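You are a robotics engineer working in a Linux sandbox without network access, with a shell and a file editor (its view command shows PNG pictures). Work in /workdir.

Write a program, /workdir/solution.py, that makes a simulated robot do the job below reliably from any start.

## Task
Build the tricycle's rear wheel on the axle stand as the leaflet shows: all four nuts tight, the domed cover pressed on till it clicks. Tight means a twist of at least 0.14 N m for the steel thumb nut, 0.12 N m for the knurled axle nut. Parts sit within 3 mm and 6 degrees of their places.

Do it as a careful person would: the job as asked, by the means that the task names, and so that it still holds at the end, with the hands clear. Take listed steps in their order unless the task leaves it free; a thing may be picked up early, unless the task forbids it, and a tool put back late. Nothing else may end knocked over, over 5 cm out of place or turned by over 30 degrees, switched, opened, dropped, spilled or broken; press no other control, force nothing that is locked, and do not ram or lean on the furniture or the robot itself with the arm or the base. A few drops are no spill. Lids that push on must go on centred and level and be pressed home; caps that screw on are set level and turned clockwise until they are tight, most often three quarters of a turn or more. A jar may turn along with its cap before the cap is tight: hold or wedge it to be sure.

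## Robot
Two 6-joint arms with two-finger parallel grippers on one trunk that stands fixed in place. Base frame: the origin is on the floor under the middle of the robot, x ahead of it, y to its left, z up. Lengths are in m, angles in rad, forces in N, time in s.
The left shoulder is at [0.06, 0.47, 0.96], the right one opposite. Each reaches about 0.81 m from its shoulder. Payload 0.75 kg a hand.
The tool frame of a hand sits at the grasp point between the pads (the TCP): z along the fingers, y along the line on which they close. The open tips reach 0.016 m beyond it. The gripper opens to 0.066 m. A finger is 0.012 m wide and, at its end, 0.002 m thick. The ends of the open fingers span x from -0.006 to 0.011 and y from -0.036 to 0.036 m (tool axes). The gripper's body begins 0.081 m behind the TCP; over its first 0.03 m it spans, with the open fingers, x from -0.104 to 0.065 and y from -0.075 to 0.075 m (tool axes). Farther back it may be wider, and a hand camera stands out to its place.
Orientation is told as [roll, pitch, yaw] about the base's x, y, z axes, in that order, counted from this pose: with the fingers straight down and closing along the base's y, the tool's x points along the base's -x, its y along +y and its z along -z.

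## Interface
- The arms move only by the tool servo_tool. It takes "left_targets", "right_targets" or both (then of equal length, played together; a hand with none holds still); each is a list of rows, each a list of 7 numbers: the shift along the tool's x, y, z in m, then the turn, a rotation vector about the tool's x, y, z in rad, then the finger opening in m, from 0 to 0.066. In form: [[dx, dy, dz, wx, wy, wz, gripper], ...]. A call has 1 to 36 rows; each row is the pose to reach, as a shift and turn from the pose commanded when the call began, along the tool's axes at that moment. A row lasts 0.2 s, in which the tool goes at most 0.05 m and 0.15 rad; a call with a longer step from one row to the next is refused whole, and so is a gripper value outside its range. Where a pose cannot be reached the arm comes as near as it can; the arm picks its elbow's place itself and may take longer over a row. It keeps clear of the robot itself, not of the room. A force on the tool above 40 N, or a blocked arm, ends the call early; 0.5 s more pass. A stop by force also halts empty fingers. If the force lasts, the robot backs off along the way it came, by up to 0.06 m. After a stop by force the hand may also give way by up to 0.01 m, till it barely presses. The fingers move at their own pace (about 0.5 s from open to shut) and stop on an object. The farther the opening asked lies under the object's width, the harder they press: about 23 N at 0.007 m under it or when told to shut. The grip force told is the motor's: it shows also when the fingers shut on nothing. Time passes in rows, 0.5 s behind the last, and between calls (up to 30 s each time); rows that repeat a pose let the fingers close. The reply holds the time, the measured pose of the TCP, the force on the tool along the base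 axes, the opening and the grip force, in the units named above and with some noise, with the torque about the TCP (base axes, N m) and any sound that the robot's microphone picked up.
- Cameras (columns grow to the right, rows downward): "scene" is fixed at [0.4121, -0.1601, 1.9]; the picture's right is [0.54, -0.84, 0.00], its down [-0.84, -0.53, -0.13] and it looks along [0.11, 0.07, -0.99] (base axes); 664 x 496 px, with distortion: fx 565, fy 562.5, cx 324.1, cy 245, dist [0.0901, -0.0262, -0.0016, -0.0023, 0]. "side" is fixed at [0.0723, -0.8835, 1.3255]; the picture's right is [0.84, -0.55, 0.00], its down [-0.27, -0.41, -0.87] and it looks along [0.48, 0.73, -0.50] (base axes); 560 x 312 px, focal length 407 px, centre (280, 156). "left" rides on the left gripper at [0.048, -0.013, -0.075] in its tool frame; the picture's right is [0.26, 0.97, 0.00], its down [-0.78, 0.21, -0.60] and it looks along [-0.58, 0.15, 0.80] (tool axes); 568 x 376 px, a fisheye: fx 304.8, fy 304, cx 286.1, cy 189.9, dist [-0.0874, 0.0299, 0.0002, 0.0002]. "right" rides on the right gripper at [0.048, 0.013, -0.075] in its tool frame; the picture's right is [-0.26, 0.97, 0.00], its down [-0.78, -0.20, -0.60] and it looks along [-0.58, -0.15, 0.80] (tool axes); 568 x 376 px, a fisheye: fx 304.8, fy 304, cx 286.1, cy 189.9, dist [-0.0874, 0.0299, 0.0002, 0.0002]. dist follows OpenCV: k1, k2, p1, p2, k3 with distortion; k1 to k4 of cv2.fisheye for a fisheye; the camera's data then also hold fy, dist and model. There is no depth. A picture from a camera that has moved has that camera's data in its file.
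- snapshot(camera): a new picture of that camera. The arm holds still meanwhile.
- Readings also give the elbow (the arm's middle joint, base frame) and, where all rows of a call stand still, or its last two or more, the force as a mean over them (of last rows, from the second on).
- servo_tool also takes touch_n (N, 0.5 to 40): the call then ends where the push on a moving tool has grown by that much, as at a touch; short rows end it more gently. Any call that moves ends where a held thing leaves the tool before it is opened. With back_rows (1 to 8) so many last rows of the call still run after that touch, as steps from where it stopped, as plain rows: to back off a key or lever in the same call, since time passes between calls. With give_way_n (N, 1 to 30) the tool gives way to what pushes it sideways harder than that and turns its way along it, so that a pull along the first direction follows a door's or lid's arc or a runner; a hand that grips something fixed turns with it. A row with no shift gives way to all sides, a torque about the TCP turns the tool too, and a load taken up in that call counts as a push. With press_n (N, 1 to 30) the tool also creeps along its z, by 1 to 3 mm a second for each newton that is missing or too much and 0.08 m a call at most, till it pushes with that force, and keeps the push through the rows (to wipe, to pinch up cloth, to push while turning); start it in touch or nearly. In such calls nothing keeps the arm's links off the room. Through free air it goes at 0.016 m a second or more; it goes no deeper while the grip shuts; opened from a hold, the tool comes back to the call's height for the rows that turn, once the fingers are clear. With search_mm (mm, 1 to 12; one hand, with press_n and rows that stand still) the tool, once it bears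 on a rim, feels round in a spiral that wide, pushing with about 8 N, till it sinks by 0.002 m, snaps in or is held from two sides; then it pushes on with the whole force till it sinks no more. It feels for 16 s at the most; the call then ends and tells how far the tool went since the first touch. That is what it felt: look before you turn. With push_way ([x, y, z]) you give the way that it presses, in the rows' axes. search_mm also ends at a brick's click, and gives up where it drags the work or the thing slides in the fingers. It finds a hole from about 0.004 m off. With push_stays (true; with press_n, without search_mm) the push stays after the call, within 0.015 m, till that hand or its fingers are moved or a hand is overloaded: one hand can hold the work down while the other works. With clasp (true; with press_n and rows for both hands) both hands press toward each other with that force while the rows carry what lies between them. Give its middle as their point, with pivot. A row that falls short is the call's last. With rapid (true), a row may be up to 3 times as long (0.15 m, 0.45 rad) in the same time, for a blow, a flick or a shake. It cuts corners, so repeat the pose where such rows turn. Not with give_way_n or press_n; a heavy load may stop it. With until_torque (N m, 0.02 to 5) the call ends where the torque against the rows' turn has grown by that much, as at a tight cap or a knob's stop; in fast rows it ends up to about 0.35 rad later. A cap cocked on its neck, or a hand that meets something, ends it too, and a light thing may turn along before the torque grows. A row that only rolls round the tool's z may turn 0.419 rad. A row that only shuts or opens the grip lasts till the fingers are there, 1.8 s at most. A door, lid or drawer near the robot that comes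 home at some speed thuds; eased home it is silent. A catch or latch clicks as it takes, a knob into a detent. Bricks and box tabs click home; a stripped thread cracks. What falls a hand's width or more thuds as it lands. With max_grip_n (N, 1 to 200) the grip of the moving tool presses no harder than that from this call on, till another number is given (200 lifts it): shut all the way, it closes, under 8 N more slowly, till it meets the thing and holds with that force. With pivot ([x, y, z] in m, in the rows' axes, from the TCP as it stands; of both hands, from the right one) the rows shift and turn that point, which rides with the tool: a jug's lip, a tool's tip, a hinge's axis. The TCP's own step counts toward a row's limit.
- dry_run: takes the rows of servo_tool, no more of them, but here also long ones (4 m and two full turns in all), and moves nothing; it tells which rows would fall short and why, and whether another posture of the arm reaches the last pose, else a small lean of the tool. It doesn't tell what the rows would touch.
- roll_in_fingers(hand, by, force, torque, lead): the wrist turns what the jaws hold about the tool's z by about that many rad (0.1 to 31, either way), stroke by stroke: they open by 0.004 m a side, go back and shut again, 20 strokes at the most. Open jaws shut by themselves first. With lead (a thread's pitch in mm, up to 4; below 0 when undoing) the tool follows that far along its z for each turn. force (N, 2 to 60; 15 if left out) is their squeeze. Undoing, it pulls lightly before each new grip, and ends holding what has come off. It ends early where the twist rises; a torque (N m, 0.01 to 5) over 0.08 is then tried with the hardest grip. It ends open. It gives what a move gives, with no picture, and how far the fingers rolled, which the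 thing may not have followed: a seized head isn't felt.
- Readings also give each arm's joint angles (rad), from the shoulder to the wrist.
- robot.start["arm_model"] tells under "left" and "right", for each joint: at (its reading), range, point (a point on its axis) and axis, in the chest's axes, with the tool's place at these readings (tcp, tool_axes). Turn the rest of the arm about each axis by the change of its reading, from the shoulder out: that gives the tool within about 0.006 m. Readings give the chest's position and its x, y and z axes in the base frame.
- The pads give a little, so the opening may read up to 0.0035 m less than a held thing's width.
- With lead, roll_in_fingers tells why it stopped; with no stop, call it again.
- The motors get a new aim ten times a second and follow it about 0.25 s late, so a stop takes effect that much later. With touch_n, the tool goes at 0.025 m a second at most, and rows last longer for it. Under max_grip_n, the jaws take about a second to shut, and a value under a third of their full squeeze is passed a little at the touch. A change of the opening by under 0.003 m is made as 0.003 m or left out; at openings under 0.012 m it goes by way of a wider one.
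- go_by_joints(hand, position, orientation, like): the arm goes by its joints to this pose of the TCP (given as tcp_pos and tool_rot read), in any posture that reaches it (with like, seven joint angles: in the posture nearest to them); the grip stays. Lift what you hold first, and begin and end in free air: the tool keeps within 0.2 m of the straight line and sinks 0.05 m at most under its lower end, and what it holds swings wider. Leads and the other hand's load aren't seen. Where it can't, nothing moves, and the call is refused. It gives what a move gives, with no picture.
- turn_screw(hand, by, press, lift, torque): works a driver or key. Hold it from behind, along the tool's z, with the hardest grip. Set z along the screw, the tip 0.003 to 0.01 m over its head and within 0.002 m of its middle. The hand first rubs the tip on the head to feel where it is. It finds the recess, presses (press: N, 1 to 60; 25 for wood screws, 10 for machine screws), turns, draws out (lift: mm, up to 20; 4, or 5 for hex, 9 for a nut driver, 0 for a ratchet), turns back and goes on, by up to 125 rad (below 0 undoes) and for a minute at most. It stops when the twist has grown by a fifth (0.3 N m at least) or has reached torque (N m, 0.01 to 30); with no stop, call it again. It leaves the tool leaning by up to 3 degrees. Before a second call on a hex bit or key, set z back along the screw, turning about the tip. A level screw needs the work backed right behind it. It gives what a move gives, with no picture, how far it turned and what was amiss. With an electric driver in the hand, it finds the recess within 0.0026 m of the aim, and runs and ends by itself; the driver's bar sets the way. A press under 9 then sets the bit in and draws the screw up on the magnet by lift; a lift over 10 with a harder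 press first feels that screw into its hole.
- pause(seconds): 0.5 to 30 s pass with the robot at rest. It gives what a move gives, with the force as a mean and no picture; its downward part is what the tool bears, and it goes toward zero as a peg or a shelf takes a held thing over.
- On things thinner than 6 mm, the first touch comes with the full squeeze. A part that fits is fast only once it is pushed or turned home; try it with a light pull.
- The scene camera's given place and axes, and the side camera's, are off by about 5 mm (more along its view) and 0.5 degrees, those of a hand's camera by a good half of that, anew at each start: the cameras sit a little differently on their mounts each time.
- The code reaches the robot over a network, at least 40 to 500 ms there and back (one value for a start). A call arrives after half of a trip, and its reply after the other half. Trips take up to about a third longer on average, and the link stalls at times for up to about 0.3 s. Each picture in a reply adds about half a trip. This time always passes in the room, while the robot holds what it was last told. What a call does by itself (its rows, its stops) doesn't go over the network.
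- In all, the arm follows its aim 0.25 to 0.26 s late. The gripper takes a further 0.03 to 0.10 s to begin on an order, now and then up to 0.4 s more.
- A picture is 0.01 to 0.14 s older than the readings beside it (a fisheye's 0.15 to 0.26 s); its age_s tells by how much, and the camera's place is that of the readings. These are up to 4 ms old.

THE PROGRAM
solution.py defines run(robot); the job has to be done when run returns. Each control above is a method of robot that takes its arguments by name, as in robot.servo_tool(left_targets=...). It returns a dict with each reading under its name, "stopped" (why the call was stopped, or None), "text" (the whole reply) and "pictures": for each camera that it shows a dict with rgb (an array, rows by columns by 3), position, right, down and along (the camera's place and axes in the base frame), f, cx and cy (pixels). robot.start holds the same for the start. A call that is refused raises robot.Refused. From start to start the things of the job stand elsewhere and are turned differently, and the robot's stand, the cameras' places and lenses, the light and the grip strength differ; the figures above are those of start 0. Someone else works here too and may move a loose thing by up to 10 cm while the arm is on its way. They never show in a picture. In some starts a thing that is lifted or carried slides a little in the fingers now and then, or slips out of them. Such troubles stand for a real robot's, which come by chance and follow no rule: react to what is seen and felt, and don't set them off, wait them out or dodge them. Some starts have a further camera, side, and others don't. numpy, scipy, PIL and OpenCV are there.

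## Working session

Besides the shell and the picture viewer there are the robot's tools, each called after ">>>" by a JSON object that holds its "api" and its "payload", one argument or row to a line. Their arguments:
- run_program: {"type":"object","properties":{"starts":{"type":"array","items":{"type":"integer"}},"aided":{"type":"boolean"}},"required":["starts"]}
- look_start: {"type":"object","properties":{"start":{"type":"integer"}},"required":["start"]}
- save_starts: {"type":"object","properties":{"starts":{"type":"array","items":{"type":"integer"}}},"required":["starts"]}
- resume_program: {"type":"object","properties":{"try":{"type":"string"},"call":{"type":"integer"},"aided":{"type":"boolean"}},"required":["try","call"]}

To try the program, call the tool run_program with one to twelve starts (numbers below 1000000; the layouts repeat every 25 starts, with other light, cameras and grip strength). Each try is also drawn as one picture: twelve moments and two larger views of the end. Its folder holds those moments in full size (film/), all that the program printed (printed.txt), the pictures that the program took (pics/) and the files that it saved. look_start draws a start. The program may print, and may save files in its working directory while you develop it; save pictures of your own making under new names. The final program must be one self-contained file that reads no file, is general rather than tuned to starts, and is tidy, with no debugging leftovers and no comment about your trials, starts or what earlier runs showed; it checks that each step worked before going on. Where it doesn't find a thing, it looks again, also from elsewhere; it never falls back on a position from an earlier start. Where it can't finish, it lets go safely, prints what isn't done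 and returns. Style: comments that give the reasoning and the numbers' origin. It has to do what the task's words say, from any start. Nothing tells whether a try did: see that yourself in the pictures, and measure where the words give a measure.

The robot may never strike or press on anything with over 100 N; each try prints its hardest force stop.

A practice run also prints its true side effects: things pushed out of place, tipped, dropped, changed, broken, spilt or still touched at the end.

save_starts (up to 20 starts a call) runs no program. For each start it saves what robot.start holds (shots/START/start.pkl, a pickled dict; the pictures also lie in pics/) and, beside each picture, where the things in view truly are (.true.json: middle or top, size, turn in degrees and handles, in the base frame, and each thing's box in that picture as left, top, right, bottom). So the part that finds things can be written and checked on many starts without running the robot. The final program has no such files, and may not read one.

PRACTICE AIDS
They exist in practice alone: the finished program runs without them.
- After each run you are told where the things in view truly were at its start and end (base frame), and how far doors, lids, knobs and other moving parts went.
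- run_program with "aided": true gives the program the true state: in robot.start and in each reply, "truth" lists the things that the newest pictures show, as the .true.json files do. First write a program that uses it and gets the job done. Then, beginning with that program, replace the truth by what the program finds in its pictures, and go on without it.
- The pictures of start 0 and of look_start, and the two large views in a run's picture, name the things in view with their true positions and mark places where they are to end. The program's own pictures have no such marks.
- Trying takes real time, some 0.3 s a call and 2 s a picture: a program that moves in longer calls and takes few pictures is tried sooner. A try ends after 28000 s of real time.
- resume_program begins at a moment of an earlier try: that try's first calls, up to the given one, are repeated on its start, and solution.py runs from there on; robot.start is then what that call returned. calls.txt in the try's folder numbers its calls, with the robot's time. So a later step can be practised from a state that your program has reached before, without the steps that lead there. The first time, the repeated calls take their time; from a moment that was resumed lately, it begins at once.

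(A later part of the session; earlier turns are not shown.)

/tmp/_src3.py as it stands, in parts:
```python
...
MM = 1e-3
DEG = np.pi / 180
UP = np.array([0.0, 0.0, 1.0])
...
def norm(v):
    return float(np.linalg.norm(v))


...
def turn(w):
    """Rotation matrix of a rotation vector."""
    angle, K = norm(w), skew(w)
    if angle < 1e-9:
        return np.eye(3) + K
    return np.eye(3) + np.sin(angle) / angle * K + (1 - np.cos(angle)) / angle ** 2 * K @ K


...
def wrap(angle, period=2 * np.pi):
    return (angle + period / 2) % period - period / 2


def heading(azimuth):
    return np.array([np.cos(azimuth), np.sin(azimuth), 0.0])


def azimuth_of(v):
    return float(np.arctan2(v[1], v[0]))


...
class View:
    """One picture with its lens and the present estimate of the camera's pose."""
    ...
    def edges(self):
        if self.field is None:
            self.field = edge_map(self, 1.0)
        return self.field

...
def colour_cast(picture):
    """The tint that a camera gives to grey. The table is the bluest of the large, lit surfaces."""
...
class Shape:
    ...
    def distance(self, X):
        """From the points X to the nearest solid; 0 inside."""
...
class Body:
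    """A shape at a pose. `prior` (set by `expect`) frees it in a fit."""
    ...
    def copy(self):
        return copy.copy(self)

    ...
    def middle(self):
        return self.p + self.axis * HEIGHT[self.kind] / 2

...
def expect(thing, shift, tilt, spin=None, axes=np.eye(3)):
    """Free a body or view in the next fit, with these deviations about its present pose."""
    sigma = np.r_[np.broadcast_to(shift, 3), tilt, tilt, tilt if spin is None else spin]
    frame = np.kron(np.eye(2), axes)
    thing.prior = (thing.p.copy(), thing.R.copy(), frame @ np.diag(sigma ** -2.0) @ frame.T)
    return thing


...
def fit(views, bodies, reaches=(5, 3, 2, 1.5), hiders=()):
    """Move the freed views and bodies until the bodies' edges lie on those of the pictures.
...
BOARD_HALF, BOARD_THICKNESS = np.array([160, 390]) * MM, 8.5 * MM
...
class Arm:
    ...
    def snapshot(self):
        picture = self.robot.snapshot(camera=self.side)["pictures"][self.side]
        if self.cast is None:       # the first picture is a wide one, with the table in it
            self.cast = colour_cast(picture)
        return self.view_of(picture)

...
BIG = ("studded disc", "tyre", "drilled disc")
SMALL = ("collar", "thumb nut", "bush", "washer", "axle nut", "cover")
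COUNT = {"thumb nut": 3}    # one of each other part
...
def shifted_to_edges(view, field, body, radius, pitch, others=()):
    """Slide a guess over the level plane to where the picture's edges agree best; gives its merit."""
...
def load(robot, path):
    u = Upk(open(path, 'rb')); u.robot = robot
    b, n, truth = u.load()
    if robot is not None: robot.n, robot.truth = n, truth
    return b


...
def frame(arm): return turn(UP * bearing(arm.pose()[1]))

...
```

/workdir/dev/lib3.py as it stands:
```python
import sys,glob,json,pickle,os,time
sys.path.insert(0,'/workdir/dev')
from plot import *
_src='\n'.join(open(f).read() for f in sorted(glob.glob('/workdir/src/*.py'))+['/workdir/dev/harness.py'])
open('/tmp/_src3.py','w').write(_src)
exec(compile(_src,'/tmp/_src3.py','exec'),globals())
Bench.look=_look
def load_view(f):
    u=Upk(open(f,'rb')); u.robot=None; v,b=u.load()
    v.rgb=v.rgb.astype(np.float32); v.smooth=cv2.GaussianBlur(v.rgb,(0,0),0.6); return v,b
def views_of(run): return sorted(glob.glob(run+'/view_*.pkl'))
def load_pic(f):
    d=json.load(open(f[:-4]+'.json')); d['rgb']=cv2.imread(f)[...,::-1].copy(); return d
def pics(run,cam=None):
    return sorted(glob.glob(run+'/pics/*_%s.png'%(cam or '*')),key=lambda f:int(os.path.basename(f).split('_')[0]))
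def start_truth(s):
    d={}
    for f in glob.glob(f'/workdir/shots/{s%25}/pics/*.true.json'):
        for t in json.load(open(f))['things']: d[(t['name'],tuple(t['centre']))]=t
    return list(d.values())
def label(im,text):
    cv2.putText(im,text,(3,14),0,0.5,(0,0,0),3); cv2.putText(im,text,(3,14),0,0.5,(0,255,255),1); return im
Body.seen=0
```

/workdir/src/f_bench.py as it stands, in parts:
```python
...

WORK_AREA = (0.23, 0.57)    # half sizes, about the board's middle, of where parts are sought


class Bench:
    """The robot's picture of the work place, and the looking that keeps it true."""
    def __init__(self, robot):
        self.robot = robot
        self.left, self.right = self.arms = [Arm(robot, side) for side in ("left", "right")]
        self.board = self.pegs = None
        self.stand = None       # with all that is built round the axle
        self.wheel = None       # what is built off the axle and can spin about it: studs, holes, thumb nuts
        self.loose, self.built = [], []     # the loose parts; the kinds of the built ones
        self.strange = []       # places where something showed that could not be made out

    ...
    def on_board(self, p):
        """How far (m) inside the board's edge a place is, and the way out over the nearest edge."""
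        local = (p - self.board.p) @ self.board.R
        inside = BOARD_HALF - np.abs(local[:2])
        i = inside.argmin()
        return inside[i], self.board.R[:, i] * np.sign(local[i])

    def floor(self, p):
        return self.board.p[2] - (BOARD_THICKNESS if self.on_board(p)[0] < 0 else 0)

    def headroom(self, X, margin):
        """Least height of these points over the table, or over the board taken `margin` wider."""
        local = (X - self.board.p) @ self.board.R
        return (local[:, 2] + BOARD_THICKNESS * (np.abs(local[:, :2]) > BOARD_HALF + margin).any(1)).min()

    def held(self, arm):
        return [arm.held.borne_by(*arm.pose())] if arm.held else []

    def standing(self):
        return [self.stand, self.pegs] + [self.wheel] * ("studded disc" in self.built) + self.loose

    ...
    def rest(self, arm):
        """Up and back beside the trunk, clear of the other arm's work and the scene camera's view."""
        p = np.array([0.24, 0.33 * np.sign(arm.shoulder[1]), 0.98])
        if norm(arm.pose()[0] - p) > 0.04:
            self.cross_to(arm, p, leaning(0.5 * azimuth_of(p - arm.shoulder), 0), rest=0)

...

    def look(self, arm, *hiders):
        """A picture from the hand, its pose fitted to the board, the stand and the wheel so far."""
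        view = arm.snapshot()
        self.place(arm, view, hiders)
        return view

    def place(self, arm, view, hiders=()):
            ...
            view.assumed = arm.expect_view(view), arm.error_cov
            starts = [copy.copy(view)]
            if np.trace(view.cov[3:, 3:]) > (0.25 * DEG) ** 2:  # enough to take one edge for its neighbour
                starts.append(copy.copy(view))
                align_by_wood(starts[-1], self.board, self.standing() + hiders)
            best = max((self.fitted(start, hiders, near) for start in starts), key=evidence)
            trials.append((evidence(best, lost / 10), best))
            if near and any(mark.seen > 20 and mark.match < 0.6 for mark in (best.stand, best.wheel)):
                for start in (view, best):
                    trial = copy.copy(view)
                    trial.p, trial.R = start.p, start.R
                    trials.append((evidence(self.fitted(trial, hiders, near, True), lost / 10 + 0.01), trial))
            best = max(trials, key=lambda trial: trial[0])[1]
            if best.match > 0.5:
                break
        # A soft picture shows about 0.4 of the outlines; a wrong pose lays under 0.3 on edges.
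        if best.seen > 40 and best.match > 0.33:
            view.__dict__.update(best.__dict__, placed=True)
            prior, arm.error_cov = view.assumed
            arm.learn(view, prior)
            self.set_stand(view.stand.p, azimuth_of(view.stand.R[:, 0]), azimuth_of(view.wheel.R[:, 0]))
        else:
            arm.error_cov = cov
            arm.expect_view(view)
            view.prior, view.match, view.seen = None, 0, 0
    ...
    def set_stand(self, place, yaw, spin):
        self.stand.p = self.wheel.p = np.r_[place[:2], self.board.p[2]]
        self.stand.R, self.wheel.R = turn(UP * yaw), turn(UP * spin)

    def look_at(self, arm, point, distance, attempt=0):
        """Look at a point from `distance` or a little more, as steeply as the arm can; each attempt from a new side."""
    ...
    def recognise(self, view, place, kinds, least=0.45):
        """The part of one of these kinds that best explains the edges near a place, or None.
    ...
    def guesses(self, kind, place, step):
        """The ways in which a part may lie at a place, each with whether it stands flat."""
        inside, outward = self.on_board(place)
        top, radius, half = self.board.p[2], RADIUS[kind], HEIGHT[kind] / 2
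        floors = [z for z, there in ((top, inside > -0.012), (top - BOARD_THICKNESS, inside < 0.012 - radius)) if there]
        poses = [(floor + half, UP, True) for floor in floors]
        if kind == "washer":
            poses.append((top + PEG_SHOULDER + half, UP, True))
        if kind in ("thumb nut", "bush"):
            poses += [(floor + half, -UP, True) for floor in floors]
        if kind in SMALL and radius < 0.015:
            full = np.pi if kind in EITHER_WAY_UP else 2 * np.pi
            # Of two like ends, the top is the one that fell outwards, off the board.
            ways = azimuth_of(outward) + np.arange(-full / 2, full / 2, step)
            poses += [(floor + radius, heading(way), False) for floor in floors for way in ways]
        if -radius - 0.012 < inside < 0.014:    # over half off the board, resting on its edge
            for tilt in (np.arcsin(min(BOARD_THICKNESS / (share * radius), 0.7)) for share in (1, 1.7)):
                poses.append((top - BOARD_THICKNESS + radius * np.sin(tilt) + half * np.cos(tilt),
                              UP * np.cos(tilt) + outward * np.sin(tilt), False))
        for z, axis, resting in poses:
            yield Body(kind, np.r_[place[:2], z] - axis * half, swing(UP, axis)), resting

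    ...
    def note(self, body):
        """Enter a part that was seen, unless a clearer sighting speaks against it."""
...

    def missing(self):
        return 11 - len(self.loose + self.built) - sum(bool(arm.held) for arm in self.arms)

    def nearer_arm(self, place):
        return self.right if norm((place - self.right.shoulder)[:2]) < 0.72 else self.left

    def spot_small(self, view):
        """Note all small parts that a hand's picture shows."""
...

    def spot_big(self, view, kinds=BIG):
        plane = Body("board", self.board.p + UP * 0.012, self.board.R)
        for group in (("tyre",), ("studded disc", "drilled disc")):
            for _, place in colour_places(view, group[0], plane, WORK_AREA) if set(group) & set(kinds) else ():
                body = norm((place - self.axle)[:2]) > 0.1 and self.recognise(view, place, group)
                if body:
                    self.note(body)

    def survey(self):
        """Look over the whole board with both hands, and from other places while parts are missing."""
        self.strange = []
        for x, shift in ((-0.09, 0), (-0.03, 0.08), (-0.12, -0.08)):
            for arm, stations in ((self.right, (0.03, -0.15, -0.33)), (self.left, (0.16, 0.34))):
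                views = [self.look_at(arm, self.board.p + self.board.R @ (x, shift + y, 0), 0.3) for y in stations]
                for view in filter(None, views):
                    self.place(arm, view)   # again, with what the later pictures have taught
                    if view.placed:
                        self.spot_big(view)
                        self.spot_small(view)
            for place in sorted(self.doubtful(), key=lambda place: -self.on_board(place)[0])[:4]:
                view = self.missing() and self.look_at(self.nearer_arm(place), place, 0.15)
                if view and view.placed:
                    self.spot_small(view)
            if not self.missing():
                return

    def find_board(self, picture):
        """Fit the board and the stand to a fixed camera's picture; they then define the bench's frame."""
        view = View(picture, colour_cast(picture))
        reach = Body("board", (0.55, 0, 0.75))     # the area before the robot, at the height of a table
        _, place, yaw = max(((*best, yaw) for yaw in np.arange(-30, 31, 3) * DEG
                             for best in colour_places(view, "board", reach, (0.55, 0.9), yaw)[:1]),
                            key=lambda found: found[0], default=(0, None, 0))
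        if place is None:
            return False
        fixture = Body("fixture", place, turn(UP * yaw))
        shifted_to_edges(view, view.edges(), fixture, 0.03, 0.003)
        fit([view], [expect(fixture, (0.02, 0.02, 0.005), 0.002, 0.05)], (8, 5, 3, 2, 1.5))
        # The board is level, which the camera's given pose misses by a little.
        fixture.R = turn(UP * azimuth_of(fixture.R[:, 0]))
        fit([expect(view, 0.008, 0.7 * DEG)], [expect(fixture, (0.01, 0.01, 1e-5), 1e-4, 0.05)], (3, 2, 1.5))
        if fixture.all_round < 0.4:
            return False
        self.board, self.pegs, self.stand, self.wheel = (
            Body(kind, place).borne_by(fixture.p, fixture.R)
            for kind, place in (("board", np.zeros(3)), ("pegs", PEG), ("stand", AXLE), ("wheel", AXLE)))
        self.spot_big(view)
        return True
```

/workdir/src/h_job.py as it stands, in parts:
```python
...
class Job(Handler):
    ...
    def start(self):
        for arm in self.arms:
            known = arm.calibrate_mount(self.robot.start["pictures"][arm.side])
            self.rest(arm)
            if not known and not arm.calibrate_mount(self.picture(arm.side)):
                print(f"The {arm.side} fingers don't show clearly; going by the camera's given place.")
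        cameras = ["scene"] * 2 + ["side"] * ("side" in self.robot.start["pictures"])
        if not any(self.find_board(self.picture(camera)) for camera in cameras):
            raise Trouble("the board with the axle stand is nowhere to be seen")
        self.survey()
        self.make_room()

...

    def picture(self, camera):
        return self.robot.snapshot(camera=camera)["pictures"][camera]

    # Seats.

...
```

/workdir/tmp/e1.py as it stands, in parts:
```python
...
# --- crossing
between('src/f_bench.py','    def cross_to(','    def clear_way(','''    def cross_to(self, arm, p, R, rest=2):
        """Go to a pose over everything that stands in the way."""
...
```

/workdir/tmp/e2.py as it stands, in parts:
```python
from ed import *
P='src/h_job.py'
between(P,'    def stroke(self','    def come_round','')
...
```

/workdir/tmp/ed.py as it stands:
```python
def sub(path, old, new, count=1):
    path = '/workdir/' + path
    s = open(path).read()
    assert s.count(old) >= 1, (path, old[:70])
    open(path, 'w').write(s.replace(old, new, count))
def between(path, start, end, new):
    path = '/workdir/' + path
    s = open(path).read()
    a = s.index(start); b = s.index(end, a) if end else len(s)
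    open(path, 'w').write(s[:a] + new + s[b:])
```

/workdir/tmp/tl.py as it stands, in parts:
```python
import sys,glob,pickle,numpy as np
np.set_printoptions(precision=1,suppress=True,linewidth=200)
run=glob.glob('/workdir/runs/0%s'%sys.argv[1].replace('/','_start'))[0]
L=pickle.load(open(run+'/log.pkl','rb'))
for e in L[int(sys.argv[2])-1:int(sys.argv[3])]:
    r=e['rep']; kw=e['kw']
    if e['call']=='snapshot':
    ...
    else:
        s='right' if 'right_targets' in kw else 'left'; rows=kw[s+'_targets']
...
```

>>> {"api": "resume_program", "payload": {
  "try": "039_start65",
  "call": 645,
  "aided": true
}}

```text
start 65: the program ran to its end; ended at 1658 s after 114 calls; force stops 0; side effects: none; picture: runs/040_start65/film.png
truly, at the start (base frame, m): black axle collar middle [0.433, 0.119, 0.751], turned -25.0 degrees; studded wheel disc middle [0.708, -0.309, 0.765], turned -89.0 degrees; solid tyre middle [0.637, 0.143, 0.76], turned -89.0 degrees; drilled wheel disc middle [0.579, -0.479, 0.757], turned -99.0 degrees; nylon wheel bush middle [0.633, 0.329, 0.749], turned -108.0 degrees; thick axle washer middle [0.49, 0.13, 0.759], turned -90.0 degrees; steel thumb nut middle [0.561, -0.242, 0.759], turned 145.0 degrees; steel thumb nut middle [0.457, -0.239, 0.759], turned -122.0 degrees; steel thumb nut middle [0.569, -0.351, 0.759], turned -120.0 degrees; knurled axle nut middle [0.507, 0.067, 0.755], turned 125.0 degrees; domed axle cover middle [0.45, -0.113, 0.759], turned 31.0 degrees; wheel board middle [0.6, -0.1, 0.752], turned -90.0 degrees; axle stand middle [0.64, -0.1, 0.795], turned -90.0 degrees
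truly, at the end (base frame, m): black axle collar middle [0.645, -0.103, 0.779], turned 63.0 degrees; studded wheel disc middle [0.644, -0.103, 0.801], turned -17.0 degrees; solid tyre middle [0.644, -0.104, 0.799], turned -99.0 degrees; drilled wheel disc middle [0.645, -0.103, 0.807], turned 103.0 degrees; nylon wheel bush middle [0.644, -0.103, 0.816], turned -140.0 degrees; thick axle washer middle [0.644, -0.103, 0.827], turned -10.0 degrees; steel thumb nut middle [0.601, -0.113, 0.812], turned 11.0 degrees; steel thumb nut middle [0.674, -0.135, 0.812], turned -155.0 degrees; steel thumb nut middle [0.657, -0.061, 0.812], turned -1.0 degrees; knurled axle nut middle [0.644, -0.103, 0.837], turned 97.0 degrees; domed axle cover middle [0.452, -0.113, 0.759], turned 31.0 degrees
!  [676] t=1392 true stand [ 644. -103.] -90.0
!  [693] t=1446 true stand [ 644. -103.] -90.0
!  [704] t=1488 true stand [ 644. -103.] -90.0
!  [715] t=1527 true stand [ 644. -103.] -90.0
!  [726] t=1566 true stand [ 644. -103.] -90.0
!  [737] t=1610 true stand [ 644. -103.] -90.0
!  [757] t=1653 true stand [ 644. -103.] -90.0
!end: calls 759 t=1658 cpu=11
```

```bash
cd /workdir; grep -v "true stand" runs/040_start65/out.txt | cut -c1-150 | sed -n '10,110p'
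```

```text
 [669]   line_up [ 0.2  0.4 96.7] tilt [ 0.  -0.1 -0.1]
 [670]   slide_on [ 0.9 -0.3 89.3] tilt [-0.1 -0.5  0.1]
 [671]   hold m 0.83/0.53 n 114 shift [ 1.3 -0.2 -0.4] turn [-0.3  0.8 -0. ] w 20.6 est-true [ 0.5 -0.3 -0.3] z 89.3 tilt 0 yaw 97.0
 [672]   glide   az 13 -> -2 (-2) [ 1.  -1.   1.1] Tz 0.12 w 20.6 t 1387.3
 [676]   gauge m 0.79/0.74 n 122 [-1.6  0.5 90.7] tilt 1.7 est-true [-3.  -0.3  1.4] z 89.3 tilt 0 yaw 81.0
 [676] screw
      settle 1 [0.8 1.5 0.2] [ 0.2 -0.2  0. ]
      settle 3 [ 0.2  1.5 -2.2] [0.3 0.2 0.2]
 [683]   glide 0.07  az 72 -> -8 (-8) [ 1.1  1.4 -0.1] Tz 0.06 w 20.4 t 1410.0
 [684]   glide   az -8 -> 72 (72) [-0.3  0.4 -1.1] Tz -0.02 w 31.4 t 1412.6
 [685]   glide 0.07  az 72 -> -8 (-8) [0.8 1.5 0.5] Tz 0.06 w 20.4 t 1417.9
 [686]   glide   az -8 -> 72 (72) [-0.2 -0.  -0.4] Tz -0.04 w 30.4 t 1420.7
 [687]   glide 0.07  az 72 -> -8 (-8) [0.6 1.4 1.4] Tz 0.07 w 20.8 t 1426.3
 [688]   glide   az -8 -> 72 (72) [-0.4 -1.3  0.3] Tz -0.03 w 30.8 t 1429.1
 [689]   glide 0.07  az 72 -> -8 (-8) [0.  2.  1.4] Tz 0.06 w 20.4 t 1435.6
 [690]   glide   az -8 -> 72 (72) [-0.4  0.5 -0. ] Tz -0.05 w 31.4 t 1438.2
 [691]   glide 0.07  az 72 -> -8 (-8) [1.  0.8 1.1] Tz 0.09 w 20.4 t 1442.7
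 [692]   glide   az -8 -> 72 (72) [ 0.1 -0.1  0.2] Tz -0.04 w 30.4 t 1445.5
 [693]   gauge m 0.75/0.56 n 156 [ 1.   1.8 88. ] tilt 0.4 est-true [-0.2 -0.3 -0.3] z 88.3 tilt 0 yaw 44.0
 [694]   glide 0.07  az 72 -> -8 (-8) [0.7 1.2 1.4] Tz 0.10 w 20.8 t 1452.3
 [695]   glide   az -8 -> 72 (72) [-0.5 -0.2  0.1] Tz -0.07 w 30.8 t 1454.9
 [696]   glide 0.07  az 72 -> -8 (-8) [1.  1.  1.6] Tz 0.11 w 20.4 t 1459.6
 [697]   glide   az -8 -> 71 (72) [0.1 0.1 0.4] Tz -0.01 w 31.4 t 1462.6
 [698]   glide 0.07  az 71 -> -8 (-8) [1.3 0.6 1.9] Tz 0.08 w 20.6 t 1468.5
 [699]   glide   az -8 -> 72 (72) [-0.  -0.5  0.1] Tz -0.03 w 30.6 t 1471.3
 [700]   glide 0.07  az 72 -> -8 (-8) [1.2 1.2 1.1] Tz 0.08 w 20.6 t 1477.0
 [701]   glide   az -8 -> 71 (72) [-0.   0.2  0. ] Tz -0.06 w 30.8 t 1479.8
 [702]   glide 0.07  az 71 -> -8 (-8) [1.  1.  1.6] Tz 0.02 w 20.4 t 1485.1
 [703]   glide   az -8 -> 71 (72) [ 0.1  0.  -0.2] Tz -0.04 w 31.4 t 1487.9
 [704]   gauge m 0.72/0.54 n 161 [ 0.8  1.7 86.7] tilt 0.4 est-true [-0.4 -0.8 -0.6] z 87.3 tilt 0 yaw 7.0
 [705]   glide 0.07  az 71 -> -8 (-8) [1.2 0.8 1.3] Tz 0.10 w 20.6 t 1493.8
 [706]   glide   az -8 -> 72 (72) [ 0.7  0.5 -0. ] Tz -0.03 w 30.8 t 1496.6
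 [707]   glide 0.07  az 72 -> -8 (-8) [1.3 0.  1.3] Tz 0.11 w 20.6 t 1501.1
 [708]   glide   az -8 -> 71 (72) [ 0.1 -0.6  0.8] Tz -0.06 w 30.8 t 1503.9
 [709]   glide 0.07  az 71 -> -8 (-8) [0.6 1.1 1.5] Tz 0.09 w 20.4 t 1508.9
 [710]   glide   az -8 -> 72 (72) [-0.  -0.3 -1.2] Tz -0.08 w 31.4 t 1511.5
 [711]   glide 0.07  az 72 -> -8 (-8) [1.  0.8 0.2] Tz 0.12 w 20.6 t 1515.6
 [712]   glide   az -8 -> 72 (72) [-0.2 -0.7  0.4] Tz -0.07 w 30.8 t 1518.5
 [713]   glide 0.07  az 72 -> -8 (-8) [0.8 1.  1.6] Tz 0.06 w 20.4 t 1523.8
 [714]   glide   az -8 -> 72 (72) [ 0.1  0.4 -0.3] Tz -0.05 w 31.6 t 1526.6
 [715] stand shifted [0.9 1.  0. ] match 0.50/0.39
 [715]   gauge m 0.70/0.67 n 163 [-0.8 -1.6 86. ] tilt 1.0 est-true [-1.  -3.1  0.7] z 85.3 tilt 0 yaw -28.0
 [716]   glide 0.07  az 72 -> -9 (-8) [0.2 0.2 0.5] Tz 0.07 w 20.4 t 1532.4
 [717]   glide   az -9 -> 72 (72) [-0.3  0.7 -0.5] Tz -0.01 w 31.6 t 1535.2
 [718]   glide 0.07  az 72 -> -8 (-8) [ 1.  -0.6  0.7] Tz 0.08 w 20.8 t 1539.7
 [719]   glide   az -8 -> 72 (72) [ 0.1  0.9 -0.6] Tz -0.06 w 30.8 t 1542.6
 [720]   glide 0.07  az 72 -> -8 (-8) [ 0.8 -0.8  0.2] Tz 0.05 w 20.4 t 1547.5
 [721]   glide   az -8 -> 72 (72) [-0.2  0.2 -0.5] Tz -0.03 w 31.6 t 1550.3
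 [722]   glide 0.07  az 72 -> -8 (-8) [ 1.  -0.7  0.4] Tz 0.10 w 20.4 t 1555.2
 [723]   glide   az -8 -> 72 (72) [-0.1  1.1 -0.6] Tz -0.07 w 31.6 t 1558.1
 [724]   glide 0.07  az 72 -> -8 (-8) [ 1.2 -1.   1. ] Tz 0.09 w 20.8 t 1563.0
 [725]   glide   az -8 -> 72 (72) [-0.8 -0.5 -0.5] Tz -0.03 w 30.8 t 1565.6
 [726]   gauge m 0.69/0.53 n 161 [ 0.   0.1 84. ] tilt 0.6 est-true [-0.4 -1.6 -0.3] z 84.3 tilt 0 yaw -69.0
 [727]   glide 0.07  az 72 -> -8 (-8) [ 0.2 -0.2  0.4] Tz 0.09 w 20.4 t 1572.3
 [728]   glide   az -8 -> 72 (72) [ 0.1 -0.5 -0.5] Tz -0.05 w 31.6 t 1575.2
 [729]   glide 0.07  az 72 -> -8 (-8) [ 0.5 -0.4  0.3] Tz 0.14 w 20.4 t 1582.1
 [730]   glide   az -8 -> 72 (72) [-0.3  0.2 -0.5] Tz -0.04 w 31.6 t 1584.9
 [731]   glide 0.07  az 72 -> -9 (-8) [ 0.8 -0.7  1.1] Tz 0.06 w 20.8 t 1589.8
 [732]   glide   az -9 -> 72 (72) [-0.1  0.8 -0.1] Tz -0.03 w 30.8 t 1592.9
 [733]   glide 0.07  az 72 -> -8 (-8) [ 0.8 -0.8  1.5] Tz 0.11 w 20.4 t 1597.5
 [734]   glide   az -8 -> 72 (72) [-0.9 -1.1 -0.4] Tz -0.07 w 31.4 t 1600.3
 [735]   glide 0.07  az 72 -> -8 (-8) [-0.2 -0.1  0.5] Tz 0.08 w 20.4 t 1607.2
 [736]   glide   az -8 -> 72 (72) [-0.  -0.5 -0.7] Tz -0.02 w 31.6 t 1610.0
 [737]   gauge m 0.71/0.57 n 162 [-0.   0.1 82.5] tilt 0.5 est-true [-0.5 -1.7  0.2] z 82.3 tilt 0 yaw -107.0
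 [738]   glide 0.07  az 72 -> -8 (-8) [ 0.4 -0.5  0.4] Tz 0.12 w 20.8 t 1617.6
 [739]   glide   az -8 -> 72 (72) [-0.1 -0.1 -0.4] Tz -0.08 w 30.8 t 1620.4
 [740]   glide 0.07 STOP az 72 -> 2 (-8) [ 1.  -0.9  0.6] Tz -0.28 w 20.4 t 1625.0
 [742]   glide   az 2 -> 72 (72) [-1.3 -0.1 -2.9] Tz -0.07 w 26.4 t 1629.2
 [745]   glide 0.2 STOP az 72 -> 49 (-8) [-1.  -0.3  1.4] Tz -0.07 w 20.4 t 1635.0
 [747]   glide   az 49 -> 71 (72) [-0.5 -0.1 -2.5] Tz -0.03 w 26.4 t 1638.2
      settle 1 [-0.3  1.6 -2. ] [0.5 0.4 0.3]
 [749]   glide 0.2 STOP az 72 -> 51 (-8) [-0.  -0.1 -1. ] Tz -0.18 w 20.4 t 1642.2
 [751]   glide   az 51 -> 72 (72) [-0.5  0.2 -2.5] Tz -0.08 w 26.4 t 1645.2
      settle 1 [-1.2  0.3 -2.5] [0.6 0.  0.3]
 [753]   glide 0.12 STOP az 72 -> 71 (-8) [-1.2 -1.1 -1.6] Tz -0.10 w 20.6 t 1647.9
 [756] tight after 6.1 turns
 [757] stand shifted [-0.7 -1.   0. ] match 0.71/0.71
 [757]   gauge m 0.59/0.55 n 141 [ 0.2  0.3 82.7] tilt 0.8 est-true [-1.1 -2.6  0.4] z 82.3 tilt 0 yaw 97.0
== state 10 at call 757, t=1653, cpu=11
settles 37 mean tries 0.54 err pct [0.9 1.9 2.8]
  truth collar [ 2.2  3.  30.3] tilt 0 z 24.3
  truth studded disc [ 1.2  3.  52.3] tilt 0 z 36.3
  truth tyre [ 1.2  2.  50.3] tilt 0 z 39.3
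  truth drilled disc [ 2.2  3.  58.3] tilt 0 z 50.3
  truth bush [ 1.2  3.  67.3] tilt 0 z 58.3
  truth washer [ 1.2  3.  78.3] tilt 0 z 76.3
  truth thumb nut [-41.8  -7.   63.3] tilt 0 z 53.3
  truth thumb nut [ 31.2 -29.   63.3] tilt 0 z 53.3
  truth thumb nut [14.2 45.  63.3] tilt 0 z 53.3
  truth axle nut [ 1.2  3.  88.3] tilt 0 z 82.3
  truth cover [-190.8   -7.    10.3] tilt 0 z 0.3
!end: calls 759 t=1658 cpu=11
```

```bash
cd /workdir; cat tmp/moved.py; python3 tmp/moved.py 2>&1 | tail -30 | cut -c1-220
```

```text
import glob,pickle,numpy as np,sys
np.set_printoptions(precision=0,suppress=True)
for run in sorted(glob.glob('/workdir/runs/03[5-9]_*')):
    try: L=pickle.load(open(run+'/log.pkl','rb')); S=pickle.load(open(run+'/start.pkl','rb'))
    except Exception as e: continue
    last={}
    def key(t): return t.get('id') or t['name']
    out=[]
    seq=[(0,S)]+[(e['n'],e['rep']) for e in L]
    for n,rep in seq:
        T=rep.get('truth') or []
        for t in T:
            if 'thumb' in t['name'] or 'leaflet' in t['name']: continue
            c=np.array(t['centre'])*1e3; k=t['name']
            if k in last:
                n0,c0=last[k]; d=c-c0
                if np.hypot(*d[:2])>12 and abs(d[2])<10 and c[2]<775 : out.append('%s[%d-%d]%s'%(k.split()[-2][:4]+k.split()[-1][:5],n0,n,d))
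            last[k]=(n,c)
    print(run[-11:],len(L),' '.join(out))
/035_start0 894 
/036_start0 115 
037_start51 749 
037_start52 806 
037_start54 735 axlenut[713-714][-15.   3.  -4.] axlenut[734-735][-1. 20.  0.]
037_start57 837 
037_start60 736 axlecolla[14-15][-69. -26.   0.] axlecolla[28-29][  25. -276.   -7.]
037_start61 18 
037_start62 721 axlenut[589-590][ 18. -56.   0.]
037_start63 506 axlecolla[25-26][-162. -259.   -8.]
037_start65 806 
037_start66 761 
037_start68 698 
037_start72 834 
038_start54 128 
039_start53 804 axlecolla[24-25][ -63. -299.   -5.] solityre[121-122][-17. -25.   0.]
039_start57 778 
039_start58 889 axlecolla[14-15][-38. -45.   0.]
039_start63 675 axlecolla[29-30][-163. -255.   -7.]
039_start64 487 axlecolla[23-24][ -43. -299.   -5.]
039_start65 785 wheebush[548-549][62. 15.  0.]
039_start69 754 
039_start71 755 
039_start73 808 
039_start79 917 
039_start86 758 
039_start93 888 
```

```bash
cd /workdir; cat > tmp/mv2.py <<'EOF'
import pickle,numpy as np
for run,name,a,b in (('037_start60','collar',12,17),('037_start62','axle nut',586,592),('039_start58','collar',12,17),('039_start65','bush',545,551)):
    L=pickle.load(open('/workdir/runs/%s/log.pkl'%run,'rb')); print(run)
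    for e in L[a:b]:
        r=e['rep']
        T=[t for t in r.get('truth') or [] if name in t['name']]
        print('  ',e['n'],e['call'],round(r['t'],1),r.get('right_tcp_pos'),r.get('left_tcp_pos'),[(t['centre'],t['yaw']) for t in T])
EOF
python3 tmp/mv2.py | cut -c1-170; cat tmp/ns.py; cat tmp/pg2.py; cat tmp/inn.py
```

```text
037_start60
   13 servo_tool 43.8 [0.2462, -0.3367, 0.9925] [0.4227, 0.2274, 0.9567] [([0.493, 0.293, 0.746], 21.0)]
import sys; sys.path.insert(0,'/workdir/dev')
from lib3 import *
rows=[]
for run in sorted(glob.glob('/workdir/runs/039_*')):
    for f in views_of(run):
        u=Upk(open(f,'rb')); u.robot=None; v,b=u.load()
        near=min(norm((a.pose(v.q)[0]-b.axle)[:2]) for a in b.arms if np.allclose(a.q,v.q))
        if near<0.12:
            held=b.right.held.kind if b.right.held else '-'
            if not v.placed: print(run[-2:],f[-7:-4],'not placed',held,len(b.built))
            else:
                rows.append((v.match,v.seen,v.stand.match,v.stand.seen,v.stand.all_round))
                if v.stand.match<0.33 or v.stand.seen<30: print(run[-2:],f[-7:-4],held,len(b.built),'m %.2f n %d stand %.2f/%.2f n %d'%(v.match,v.seen,v.stand.match,v.stand.all_round,v.stand.seen))
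np.set_printoptions(precision=2)
print(len(rows)); print(np.percentile(rows,(0,1,5,50),axis=0))
import sys,re; sys.path.insert(0,'/workdir/dev')
from lib3 import *
_place=[c.cell_contents for c in Bench.place.__closure__ if getattr(c.cell_contents,'__name__','')=='place'][0]
E0=[];E1=[];T=[]
for run in sorted(glob.glob('/workdir/runs/%s'%sys.argv[1])):
    L=pickle.load(open(run+'/log.pkl','rb')); st={}
    for e in L:
        for t in e['rep'].get('truth') or []:
            if t['name']=='axle stand': st[e['n']]=np.array(t['centre'])
    s0=st[min(st)]; out=[]
    fs=views_of(run)
    for f in fs[8::int(sys.argv[2])]:
        n=int(f[-7:-4])
        if n not in st: continue
        try: v,b=load_view(f)
        except Exception: continue
        if norm((v.p-b.axle)[:2])>0.25: continue
        arm=min(b.arms,key=lambda a:norm(a.camera(a.q)[0]-v.p))
        rel=lambda:((b.axle-b.board.p)@b.board.R-AXLE-(st[n]-s0))[:2]/MM
        e0=rel(); t0=time.process_time(); _place(b,arm,v); e1=rel(); T.append(time.process_time()-t0)
        if v.placed:
            E0.append(norm(e0)); E1.append(norm(e1))
            if max(norm(e0),norm(e1))>3: out.append('%d: %.0f>%.0f m%.2f'%(n,norm(e0),norm(e1),v.match))
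    print(run[-2:],' | '.join(out),flush=True)
print(len(E0),np.percentile(E0,(50,90,99)),np.percentile(E1,(50,90,99)),'cpu',np.mean(T))
import sys; sys.path.insert(0,'/workdir/dev')
from lib3 import *
np.set_printoptions(precision=1)
if len(sys.argv)>2:
  run=glob.glob('/workdir/runs/0%s'%sys.argv[1].replace('/','_start'))[0]
  for f in views_of(run):
    n=int(f[-7:-4])
    if int(sys.argv[2])<=n<=int(sys.argv[3]):
        u=Upk(open(f,'rb')); u.robot=None; v,b=u.load()
        print(n,v.placed,'m %.2f'%v.match,(v.p-v.assumed[0][0])/MM,rotvec(v.R@v.assumed[0][1].T)/DEG,'q',v.q/DEG)
else:
  A=[]
  for run in sorted(glob.glob('/workdir/runs/%s'%sys.argv[1])):
    for f in views_of(run):
        u=Upk(open(f,'rb')); u.robot=None; v,b=u.load()
        if v.placed and len(b.built)>0 and np.allclose(b.right.q,v.q):
            d=(v.p-v.assumed[0][0])/MM; A.append(d)
            if norm(d)>3: print(run[-2:],f[-7:-4],len(b.built),'m %.2f'%v.match,d,rotvec(v.R@v.assumed[0][1].T)/DEG,'q',v.q/DEG)
  print(len(A),np.percentile(np.abs(A),(50,90,99),axis=0))Traceback (most recent call last):
  File "/workdir/tmp/mv2.py", line 7, in <module>
    print('  ',e['n'],e['call'],round(r['t'],1),r.get('right_tcp_pos'),r.get('left_tcp_pos'),[(t['centre'],t['yaw']) for t in T])
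                                      ~^^^^^
KeyError: 't'
```

```bash
cd /workdir; sed -i "s/round(r\['t'\],1)/r.get('t')/" tmp/mv2.py; python3 tmp/mv2.py | cut -c1-170; python3 tmp/ns.py | tail -50
```

```text
037_start60
   13 servo_tool 43.8 [0.2462, -0.3367, 0.9925] [0.4227, 0.2274, 0.9567] [([0.493, 0.293, 0.746], 21.0)]
   14 snapshot None None None [([0.493, 0.293, 0.746], 21.0)]
   15 servo_tool 53.8 [0.2455, -0.3367, 0.9923] [0.4906, 0.3096, 0.7946] [([0.424, 0.267, 0.746], 31.0)]
   16 snapshot None None None [([0.424, 0.267, 0.746], 31.0)]
   17 servo_tool 61.1 [0.2452, -0.3367, 0.9922] [0.46, 0.32, 0.9092] [([0.424, 0.267, 0.746], 31.0)]
037_start62
   587 snapshot None None None [([0.367, -0.047, 0.755], 151.0)]
   588 servo_tool 1102.7 [0.3671, -0.0583, 0.823] [0.2359, 0.3249, 0.9721] [([0.367, -0.047, 0.755], 151.0)]
   589 snapshot None None None [([0.367, -0.047, 0.755], 151.0)]
   590 servo_tool 1105.8 [0.3683, -0.0404, 0.7983] [0.2359, 0.3249, 0.9721] [([0.385, -0.103, 0.755], 143.0)]
   591 snapshot None None None [([0.385, -0.103, 0.755], 143.0)]
   592 servo_tool 1107.9 [0.3682, -0.0404, 0.7986] [0.2367, 0.3251, 0.9722] [([0.385, -0.103, 0.755], 143.0)]
039_start58
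   13 servo_tool 37.5 [0.246, -0.3356, 0.976] [0.4187, 0.3169, 0.9555] [([0.564, 0.323, 0.755], -61.0)]
   14 snapshot None None None [([0.564, 0.323, 0.755], -61.0)]
   15 servo_tool 48.6 [0.2453, -0.3357, 0.9759] [0.5657, 0.3338, 0.7947] [([0.526, 0.278, 0.755], -61.0)]
   16 snapshot None None None [([0.526, 0.278, 0.755], -61.0)]
   17 servo_tool 56.4 [0.245, -0.3356, 0.9759] [0.5334, 0.3429, 0.911] [([0.526, 0.278, 0.755], -61.0)]
039_start65
   546 servo_tool 1164.1 [0.5964, -0.1113, 0.8497] [0.2361, 0.335, 0.991] [([0.633, 0.329, 0.749], -108.0)]
   547 snapshot None None None [([0.633, 0.329, 0.749], -108.0)]
   548 servo_tool 1168.5 [0.2486, -0.3287, 0.9973] [0.2361, 0.335, 0.991] [([0.633, 0.329, 0.749], -108.0)]
   549 servo_tool 1172.3 [0.2481, -0.3291, 0.9971] [0.6112, 0.3471, 0.8207] [([0.695, 0.344, 0.749], -108.0)]
   550 snapshot None None None [([0.695, 0.344, 0.749], -108.0)]
   551 servo_tool 1179.6 [0.2478, -0.3293, 0.9967] [0.6556, 0.3505, 0.8148] [([0.695, 0.344, 0.749], -108.0)]
64 086 studded disc 1 m 0.72 n 56 stand 0.00/0.00 n 0
64 089 studded disc 1 m 0.63 n 53 stand 0.00/0.00 n 0
65 088 studded disc 1 m 0.69 n 73 stand 0.00/0.00 n 0
65 092 studded disc 1 m 0.66 n 70 stand 0.00/0.00 n 0
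65 094 studded disc 1 m 0.65 n 73 stand 0.00/0.00 n 0
65 157 drilled disc 3 m 0.63 n 45 stand 0.00/0.00 n 0
65 723 - 9 m 0.43 n 711 stand 0.32/0.28 n 437
69 081 studded disc 1 m 0.74 n 77 stand 0.00/0.00 n 0
69 084 studded disc 1 m 0.74 n 79 stand 0.00/0.00 n 0
69 086 studded disc 1 m 0.74 n 80 stand 0.00/0.00 n 0
69 094 studded disc 1 m 0.69 n 81 stand 0.00/0.00 n 0
69 151 drilled disc 3 m 0.66 n 74 stand 0.36/0.00 n 2
71 079 studded disc 1 m 0.74 n 51 stand 0.00/0.00 n 0
71 081 studded disc 1 m 0.77 n 46 stand 0.00/0.00 n 0
71 085 studded disc 1 m 0.74 n 45 stand 0.00/0.00 n 0
71 163 drilled disc 3 m 0.65 n 47 stand 0.00/0.00 n 0
73 080 studded disc 1 m 0.71 n 65 stand 0.00/0.00 n 0
73 084 studded disc 1 m 0.67 n 65 stand 0.00/0.00 n 0
73 088 studded disc 1 m 0.72 n 66 stand 0.00/0.00 n 0
73 095 studded disc 1 m 0.88 n 345 stand 0.00/0.00 n 0
73 181 drilled disc 3 m 0.63 n 42 stand 0.18/0.00 n 4
73 722 not placed - 9
73 733 not placed - 9
73 744 not placed - 9
73 755 not placed - 9
79 074 not placed studded disc 1
79 076 not placed studded disc 1
79 079 not placed studded disc 1
79 131 drilled disc 3 m 0.84 n 65 stand 0.00/0.00 n 0
79 487 not placed bush 7
79 490 not placed bush 7
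79 492 not placed bush 7
79 497 not placed bush 7
79 501 not placed - 7
79 743 - 7 m 0.37 n 788 stand 0.30/0.29 n 589
86 085 studded disc 1 m 0.83 n 52 stand 0.00/0.00 n 0
86 091 studded disc 1 m 0.82 n 53 stand 0.00/0.00 n 0
86 094 studded disc 1 m 0.85 n 54 stand 0.00/0.00 n 0
86 185 not placed drilled disc 3
93 068 - 0 m 0.72 n 213 stand 0.00/0.00 n 0
93 078 thumb nut 0 m 0.69 n 90 stand 0.00/0.00 n 0
93 156 not placed studded disc 1
93 158 not placed studded disc 1
93 163 not placed studded disc 1
93 215 not placed drilled disc 3
1015
[[  0.33  42.     0.     0.     0.  ]
 [  0.43  51.14   0.     0.     0.  ]
 [  0.5   93.     0.41  39.     0.33]
 [  0.63 504.     0.58 306.     0.53]]
```

```bash
cd /workdir/tmp; cat > e3.py <<'EOF'
from ed import *
P='src/f_bench.py'
sub(P,'''WORK_AREA = (0.23, 0.57)    # half sizes, about the board's middle, of where parts are sought
''','''WORK_AREA = (0.23, 0.57)    # half sizes, about the board's middle, of where parts are sought
FOOT = np.array([49.6, 64.8, 14.6]) * MM    # the stand's foot: half length, half width, height
DISH = np.array([63, 53]) * MM              # the built wheel's dish: radius, height over the board
''')
sub(P,'''        self.board = self.pegs = None
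''','''        self.board = self.pegs = None
        self.overseer = None    # the fixed camera that found the board: its name, place and axes
''')
sub(P,'''    def floor(self, p):
        return self.board.p[2] - (BOARD_THICKNESS if self.on_board(p)[0] < 0 else 0)
''','''    def floor(self, p):
        """The height at which a thing lies at this place."""
        local = np.abs((p - self.axle) @ self.stand.R)[:2]
        if "drilled disc" in self.built and norm(local) < DISH[0]:
            return self.board.p[2] + DISH[1]
        if (local < FOOT[:2]).all():
            return self.board.p[2] + FOOT[2]
        return self.board.p[2] - (BOARD_THICKNESS if self.on_board(p)[0] < 0 else 0)
''')
sub(P,'''    def look(self, arm, *hiders):''','''    def picture(self, camera):
        return self.robot.snapshot(camera=camera)["pictures"][camera]

    def look(self, arm, *hiders):''')
sub(P,'''                for start in (view, best):
                    trial = copy.copy(view)
                    trial.p, trial.R = start.p, start.R
''','''                # The search slides the stand on the board; a wrong height needs tries of its own.
                for start, up in [(view, 0), (best, 0)] + [(view, 5 * MM), (view, -5 * MM)] * (lost > 0):
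                    trial = copy.copy(view)
                    trial.p, trial.R = start.p + UP * up, start.R
''')
sub(P,'''        # A soft picture shows about 0.4 of the outlines; a wrong pose lays under 0.3 on edges.
''','''        self.stand.match, self.stand.seen = best.stand.match, best.stand.seen
        # A soft picture shows about 0.4 of the outlines; a wrong pose lays under 0.3 on edges.
''')
sub(P,'''        poses = [(floor + half, UP, True) for floor in floors]
        if kind == "washer":''','''        if place[2] > top + FOOT[2]:
            floors += [self.floor(place)] * (self.floor(place) > top)
        poses = [(floor + half, UP, True) for floor in floors]
        if kind == "washer":''')
sub(P,'''    def missing(self):
        return 11 - len(self.loose + self.built) - sum(bool(arm.held) for arm in self.arms)
''','''    def missing(self):
        """The kinds of which a part is not accounted for."""
        known = self.built + [body.kind for body in self.loose + self.held(self.left) + self.held(self.right)]
        return [kind for kind in BIG + SMALL if known.count(kind) < COUNT.get(kind, 1)]
''')
sub(P,'''    def spot_big(self''','''    def spot_fallen(self, view):
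        """Note a missing small part that lies on the stand's foot or in the wheel's dish."""
        kinds = [kind for kind in self.missing() if kind in SMALL]
        for radius, count in ((30 * MM, 9), (50 * MM, 15)):     # places about 2 cm apart
            for angle in np.arange(count) * 2 * np.pi / count:
                place = self.axle + radius * heading(angle)
                body = self.recognise(view, np.r_[place[:2], self.floor(place) + 0.01], kinds)
                if body and all(mark.shape.distance((body.middle[None] - mark.p) @ mark.R)[0] > 2 * MM
                                for mark in self.standing() if mark not in self.loose):
                    self.note(body)

    def spot_big(self''')
sub(P,'''        for x, shift in ((-0.09, 0), (-0.03, 0.08), (-0.12, -0.08)):
''','''        for attempt, (x, shift) in enumerate(((-0.09, 0), (-0.03, 0.08), (-0.12, -0.08))):
''')
sub(P,'''                    self.spot_small(view)
            if not self.missing():
                return
''','''                    self.spot_small(view)
            view = self.missing() and self.look_at(self.right, self.axle + UP * DISH[1], 0.19, 2 * attempt)
            if view and view.placed:
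                self.spot_fallen(view)
            if not self.missing():
                return
''')
sub(P,'''    def find_board(self, picture):
        """Fit the board and the stand to a fixed camera's picture; they then define the bench's frame."""
''','''    def find_board(self, camera):
        """Fit the board and the stand to a fixed camera's picture; they then define the bench's frame."""
        picture = self.picture(camera)
''')
sub(P,'''        self.spot_big(view)
        return True
''','''        self.overseer = camera, view.p, view.R
        self.spot_big(view)
        return True

    def find_stand(self):
        """Seek the stand with the fixed camera, as far round as someone may have moved it."""
        for arm in self.arms:
            self.rest(arm)
        picture = self.picture(self.overseer[0])
        view = View(picture, colour_cast(picture))
        _, view.p, view.R = self.overseer
        trials = [Body("stand", self.axle, turn(UP * yaw * DEG) @ self.stand.R) for yaw in (0, *range(-30, 31, 6))]
        for stand in trials:
            stand.shape = self.stand.shape
            if stand is not trials[0]:
                shifted_to_edges(view, view.edges(), stand, 0.11, 2 * MM)
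            fit([view], [expect(stand, (3 * MM, 3 * MM, 0.1 * MM), 0.001, 0.05)], (3, 2, 1.5))
        stand = max(trials, key=lambda stand: stand.all_round + 0.1 * (stand is trials[0]))
        if stand.all_round > 0.3 and norm(stand.p - self.axle) > 5 * MM:
            turned = wrap(azimuth_of(stand.R[:, 0]) - azimuth_of(self.stand.R[:, 0]))
            self.set_stand(stand.p, azimuth_of(stand.R[:, 0]), azimuth_of(self.wheel.R[:, 0]) + turned)
''')
P='src/h_job.py'
sub(P,'''    def picture(self, camera):
        return self.robot.snapshot(camera=camera)["pictures"][camera]

''','')
sub(P,'any(self.find_board(self.picture(camera)) for camera in cameras)','any(map(self.find_board, cameras))')
EOF
python3 e3.py; cd ..; grep -n "thumb nut\|gauge\|survey\|state" runs/039_start63/out.txt | tail -32 | cut -c1-170; ls runs/039_start63/view_* | tail -70 | sed 's/.*_//;s/.pkl//' | tr '\n' ' '; ls runs/039_start63/pics | grep scene
```

```text
104: [269]   gauge m 0.56/0.43 n 338 [ 0.7  0.3 50.1] tilt 0.4 est-true [ 0.8  1.2 -0.2] z 50.3 tilt 0 yaw -92.0
105:== state 04 at call 269, t=548, cpu=61
107: [271] pick thumb nut right at [-105.4 -120.4    0. ] tilt 0 slant 10 az 30 seat ease 1.00
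111: [281] put on thumb nut ease 1.00 angle 26
120: [301]   gauge m 0.63/0.59 n 92 [-0.4  0.3 57.7] tilt 1.7 est-true [ 0.3  0.6 -0.6] z 58.3 tilt 0 yaw -145.0
125: [328]   gauge m 0.66/0.61 n 138 [-0.2 -0.2 56.9] tilt 0.4 est-true [-0.4  0.2 -0.4] z 57.3 tilt 0 yaw 93.0
126: [340]   gauge m 0.68/0.64 n 139 [-0.7  0.3 56. ] tilt 0.6 est-true [-0.9  0.3 -0.3] z 56.3 tilt 0 yaw 2.0
127: [351]   gauge m 0.66/0.63 n 139 [-0.2  0.  54.9] tilt 0.6 est-true [-0.6  0.8 -0.4] z 55.3 tilt 0 yaw -87.0
129: [362]   gauge m 0.66/0.62 n 135 [ 0.1  0.2 54. ] tilt 0.7 est-true [-0.1  0.  -0.3] z 54.3 tilt 0 yaw -177.0
136: [385]   gauge m 0.72/0.65 n 101 [-0.3  0.1 54.7] tilt 1.1 est-true [-1.7  0.9  1.4] z 53.3 tilt 0 yaw 152.0
137:== state 05 at call 385, t=846, cpu=72
143: [399] pick thumb nut right at [-176.6  -33.3    0.1] tilt 0 slant 15 az 80 seat ease 1.00
146: [408] put on thumb nut ease 0.99 angle 53
155: [429]   gauge m 0.68/0.64 n 99 [-0.1 -0.2 59.5] tilt 0.4 est-true [-2.4  0.   1.2] z 58.3 tilt 0 yaw -29.0
160: [455]   gauge m 0.65/0.62 n 138 [ 0.6 -0.9 56.6] tilt 0.5 est-true [-1.2  0.5 -0.7] z 57.3 tilt 0 yaw -162.0
161: [466]   gauge m 0.69/0.64 n 136 [ 0.4 -0.9 55.9] tilt 0.4 est-true [-1.6  0.5 -0.4] z 56.3 tilt 0 yaw 119.0
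162: [477]   gauge m 0.66/0.61 n 138 [ 0.5 -0.8 54.9] tilt 0.6 est-true [-1.9  1.1 -0.4] z 55.3 tilt 0 yaw 30.0
163: [488]   gauge None
171: [515]   gauge m 0.70/0.63 n 101 [-0.4 -0.3 54.3] tilt 1.6 est-true [-2.   1.5  1. ] z 53.3 tilt 0 yaw -126.0
172:== state 06 at call 515, t=1165, cpu=83
179: [529] pick thumb nut right at [-237.1 -207.8   11.6] tilt 180 slant 140 az 16 seat ease 0.00
184: [548] pick thumb nut right at [ -45.6 -354.2    9.8] tilt 90 slant 50 az -81 seat ease 0.66
188: [557] put on thumb nut ease 0.69 angle 47
201: [588]   gauge None
203: [590]   gauge None
204: [638] survey: missing 0
205: [652] survey: missing 0
206: [668] survey: missing 0
207:Stopped: the thumb nut is nowhere to be seen. Not done: thumb nut, bush, washer, axle nut, cover.
214:  truth thumb nut [41.8 15.  63.3] tilt 0 z 53.3
215:  truth thumb nut [-33.2  29.   63.3] tilt 0 z 53.3
216:  truth thumb nut [  0.8 -74.   74.3] tilt 113 z 59.3
387 397 399 401 408 410 414 420 422 424 429 431 439 441 455 466 477 488 515 517 527 529 531 539 541 548 550 557 559 564 570 574 583 588 590 592 594 596 599 601 604 606 608 610 613 615 618 620 623 626 629 631 633 636 638 641 643 645 647 650 652 655 657 659 661 663 666 668 671 673 000_scene.json
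000_scene.png
004_scene.json
004_scene.png
737_scene.json
737_scene.png
```

```bash
cd /workdir; python3 tmp/tl.py 39/63 556 592 thumb 2>&1 | cut -c1-200 | grep snapshot; python3 tmp/vw.py 39/63 583r 590r 636 641; cat tmp/vw.py
```

```text
583 stand [39.6 -3.7  0. ] placed True []
590 stand [40.8 -2.5  0. ] placed True []
636 stand [40.9 -1.9  0. ] placed True []
641 stand [41.  -1.3  0. ] placed True []
import sys; sys.path.insert(0,'/workdir/dev')
from lib3 import *
run=glob.glob('/workdir/runs/0%s'%sys.argv[1].replace('/','_start'))[0]
ims=[]
for n in sys.argv[2:]:
    raw=n.endswith('r'); n=n.rstrip('r')
    v,b=load_view(run+'/view_%03d.pkl'%int(n))
    ims.append(label(show(v,[] if raw else [b.board]+b.things(),None,1),'%s m%.2f'%(n,v.match)))
    print(n,'stand',(b.axle-b.board.p)@b.board.R*1e3,'placed',v.placed,[(x.kind,np.round((x.p-b.axle)*1e3),round(x.tilt/DEG)) for x in b.loose if norm(x.p-v.p)<0.2])
while len(ims)%2 and len(ims)>1: ims.append(0*ims[0])
cv2.imwrite('/workdir/tmp/p.png',np.vstack([np.hstack(ims[i:i+2]) for i in range(0,len(ims),2)]))
```

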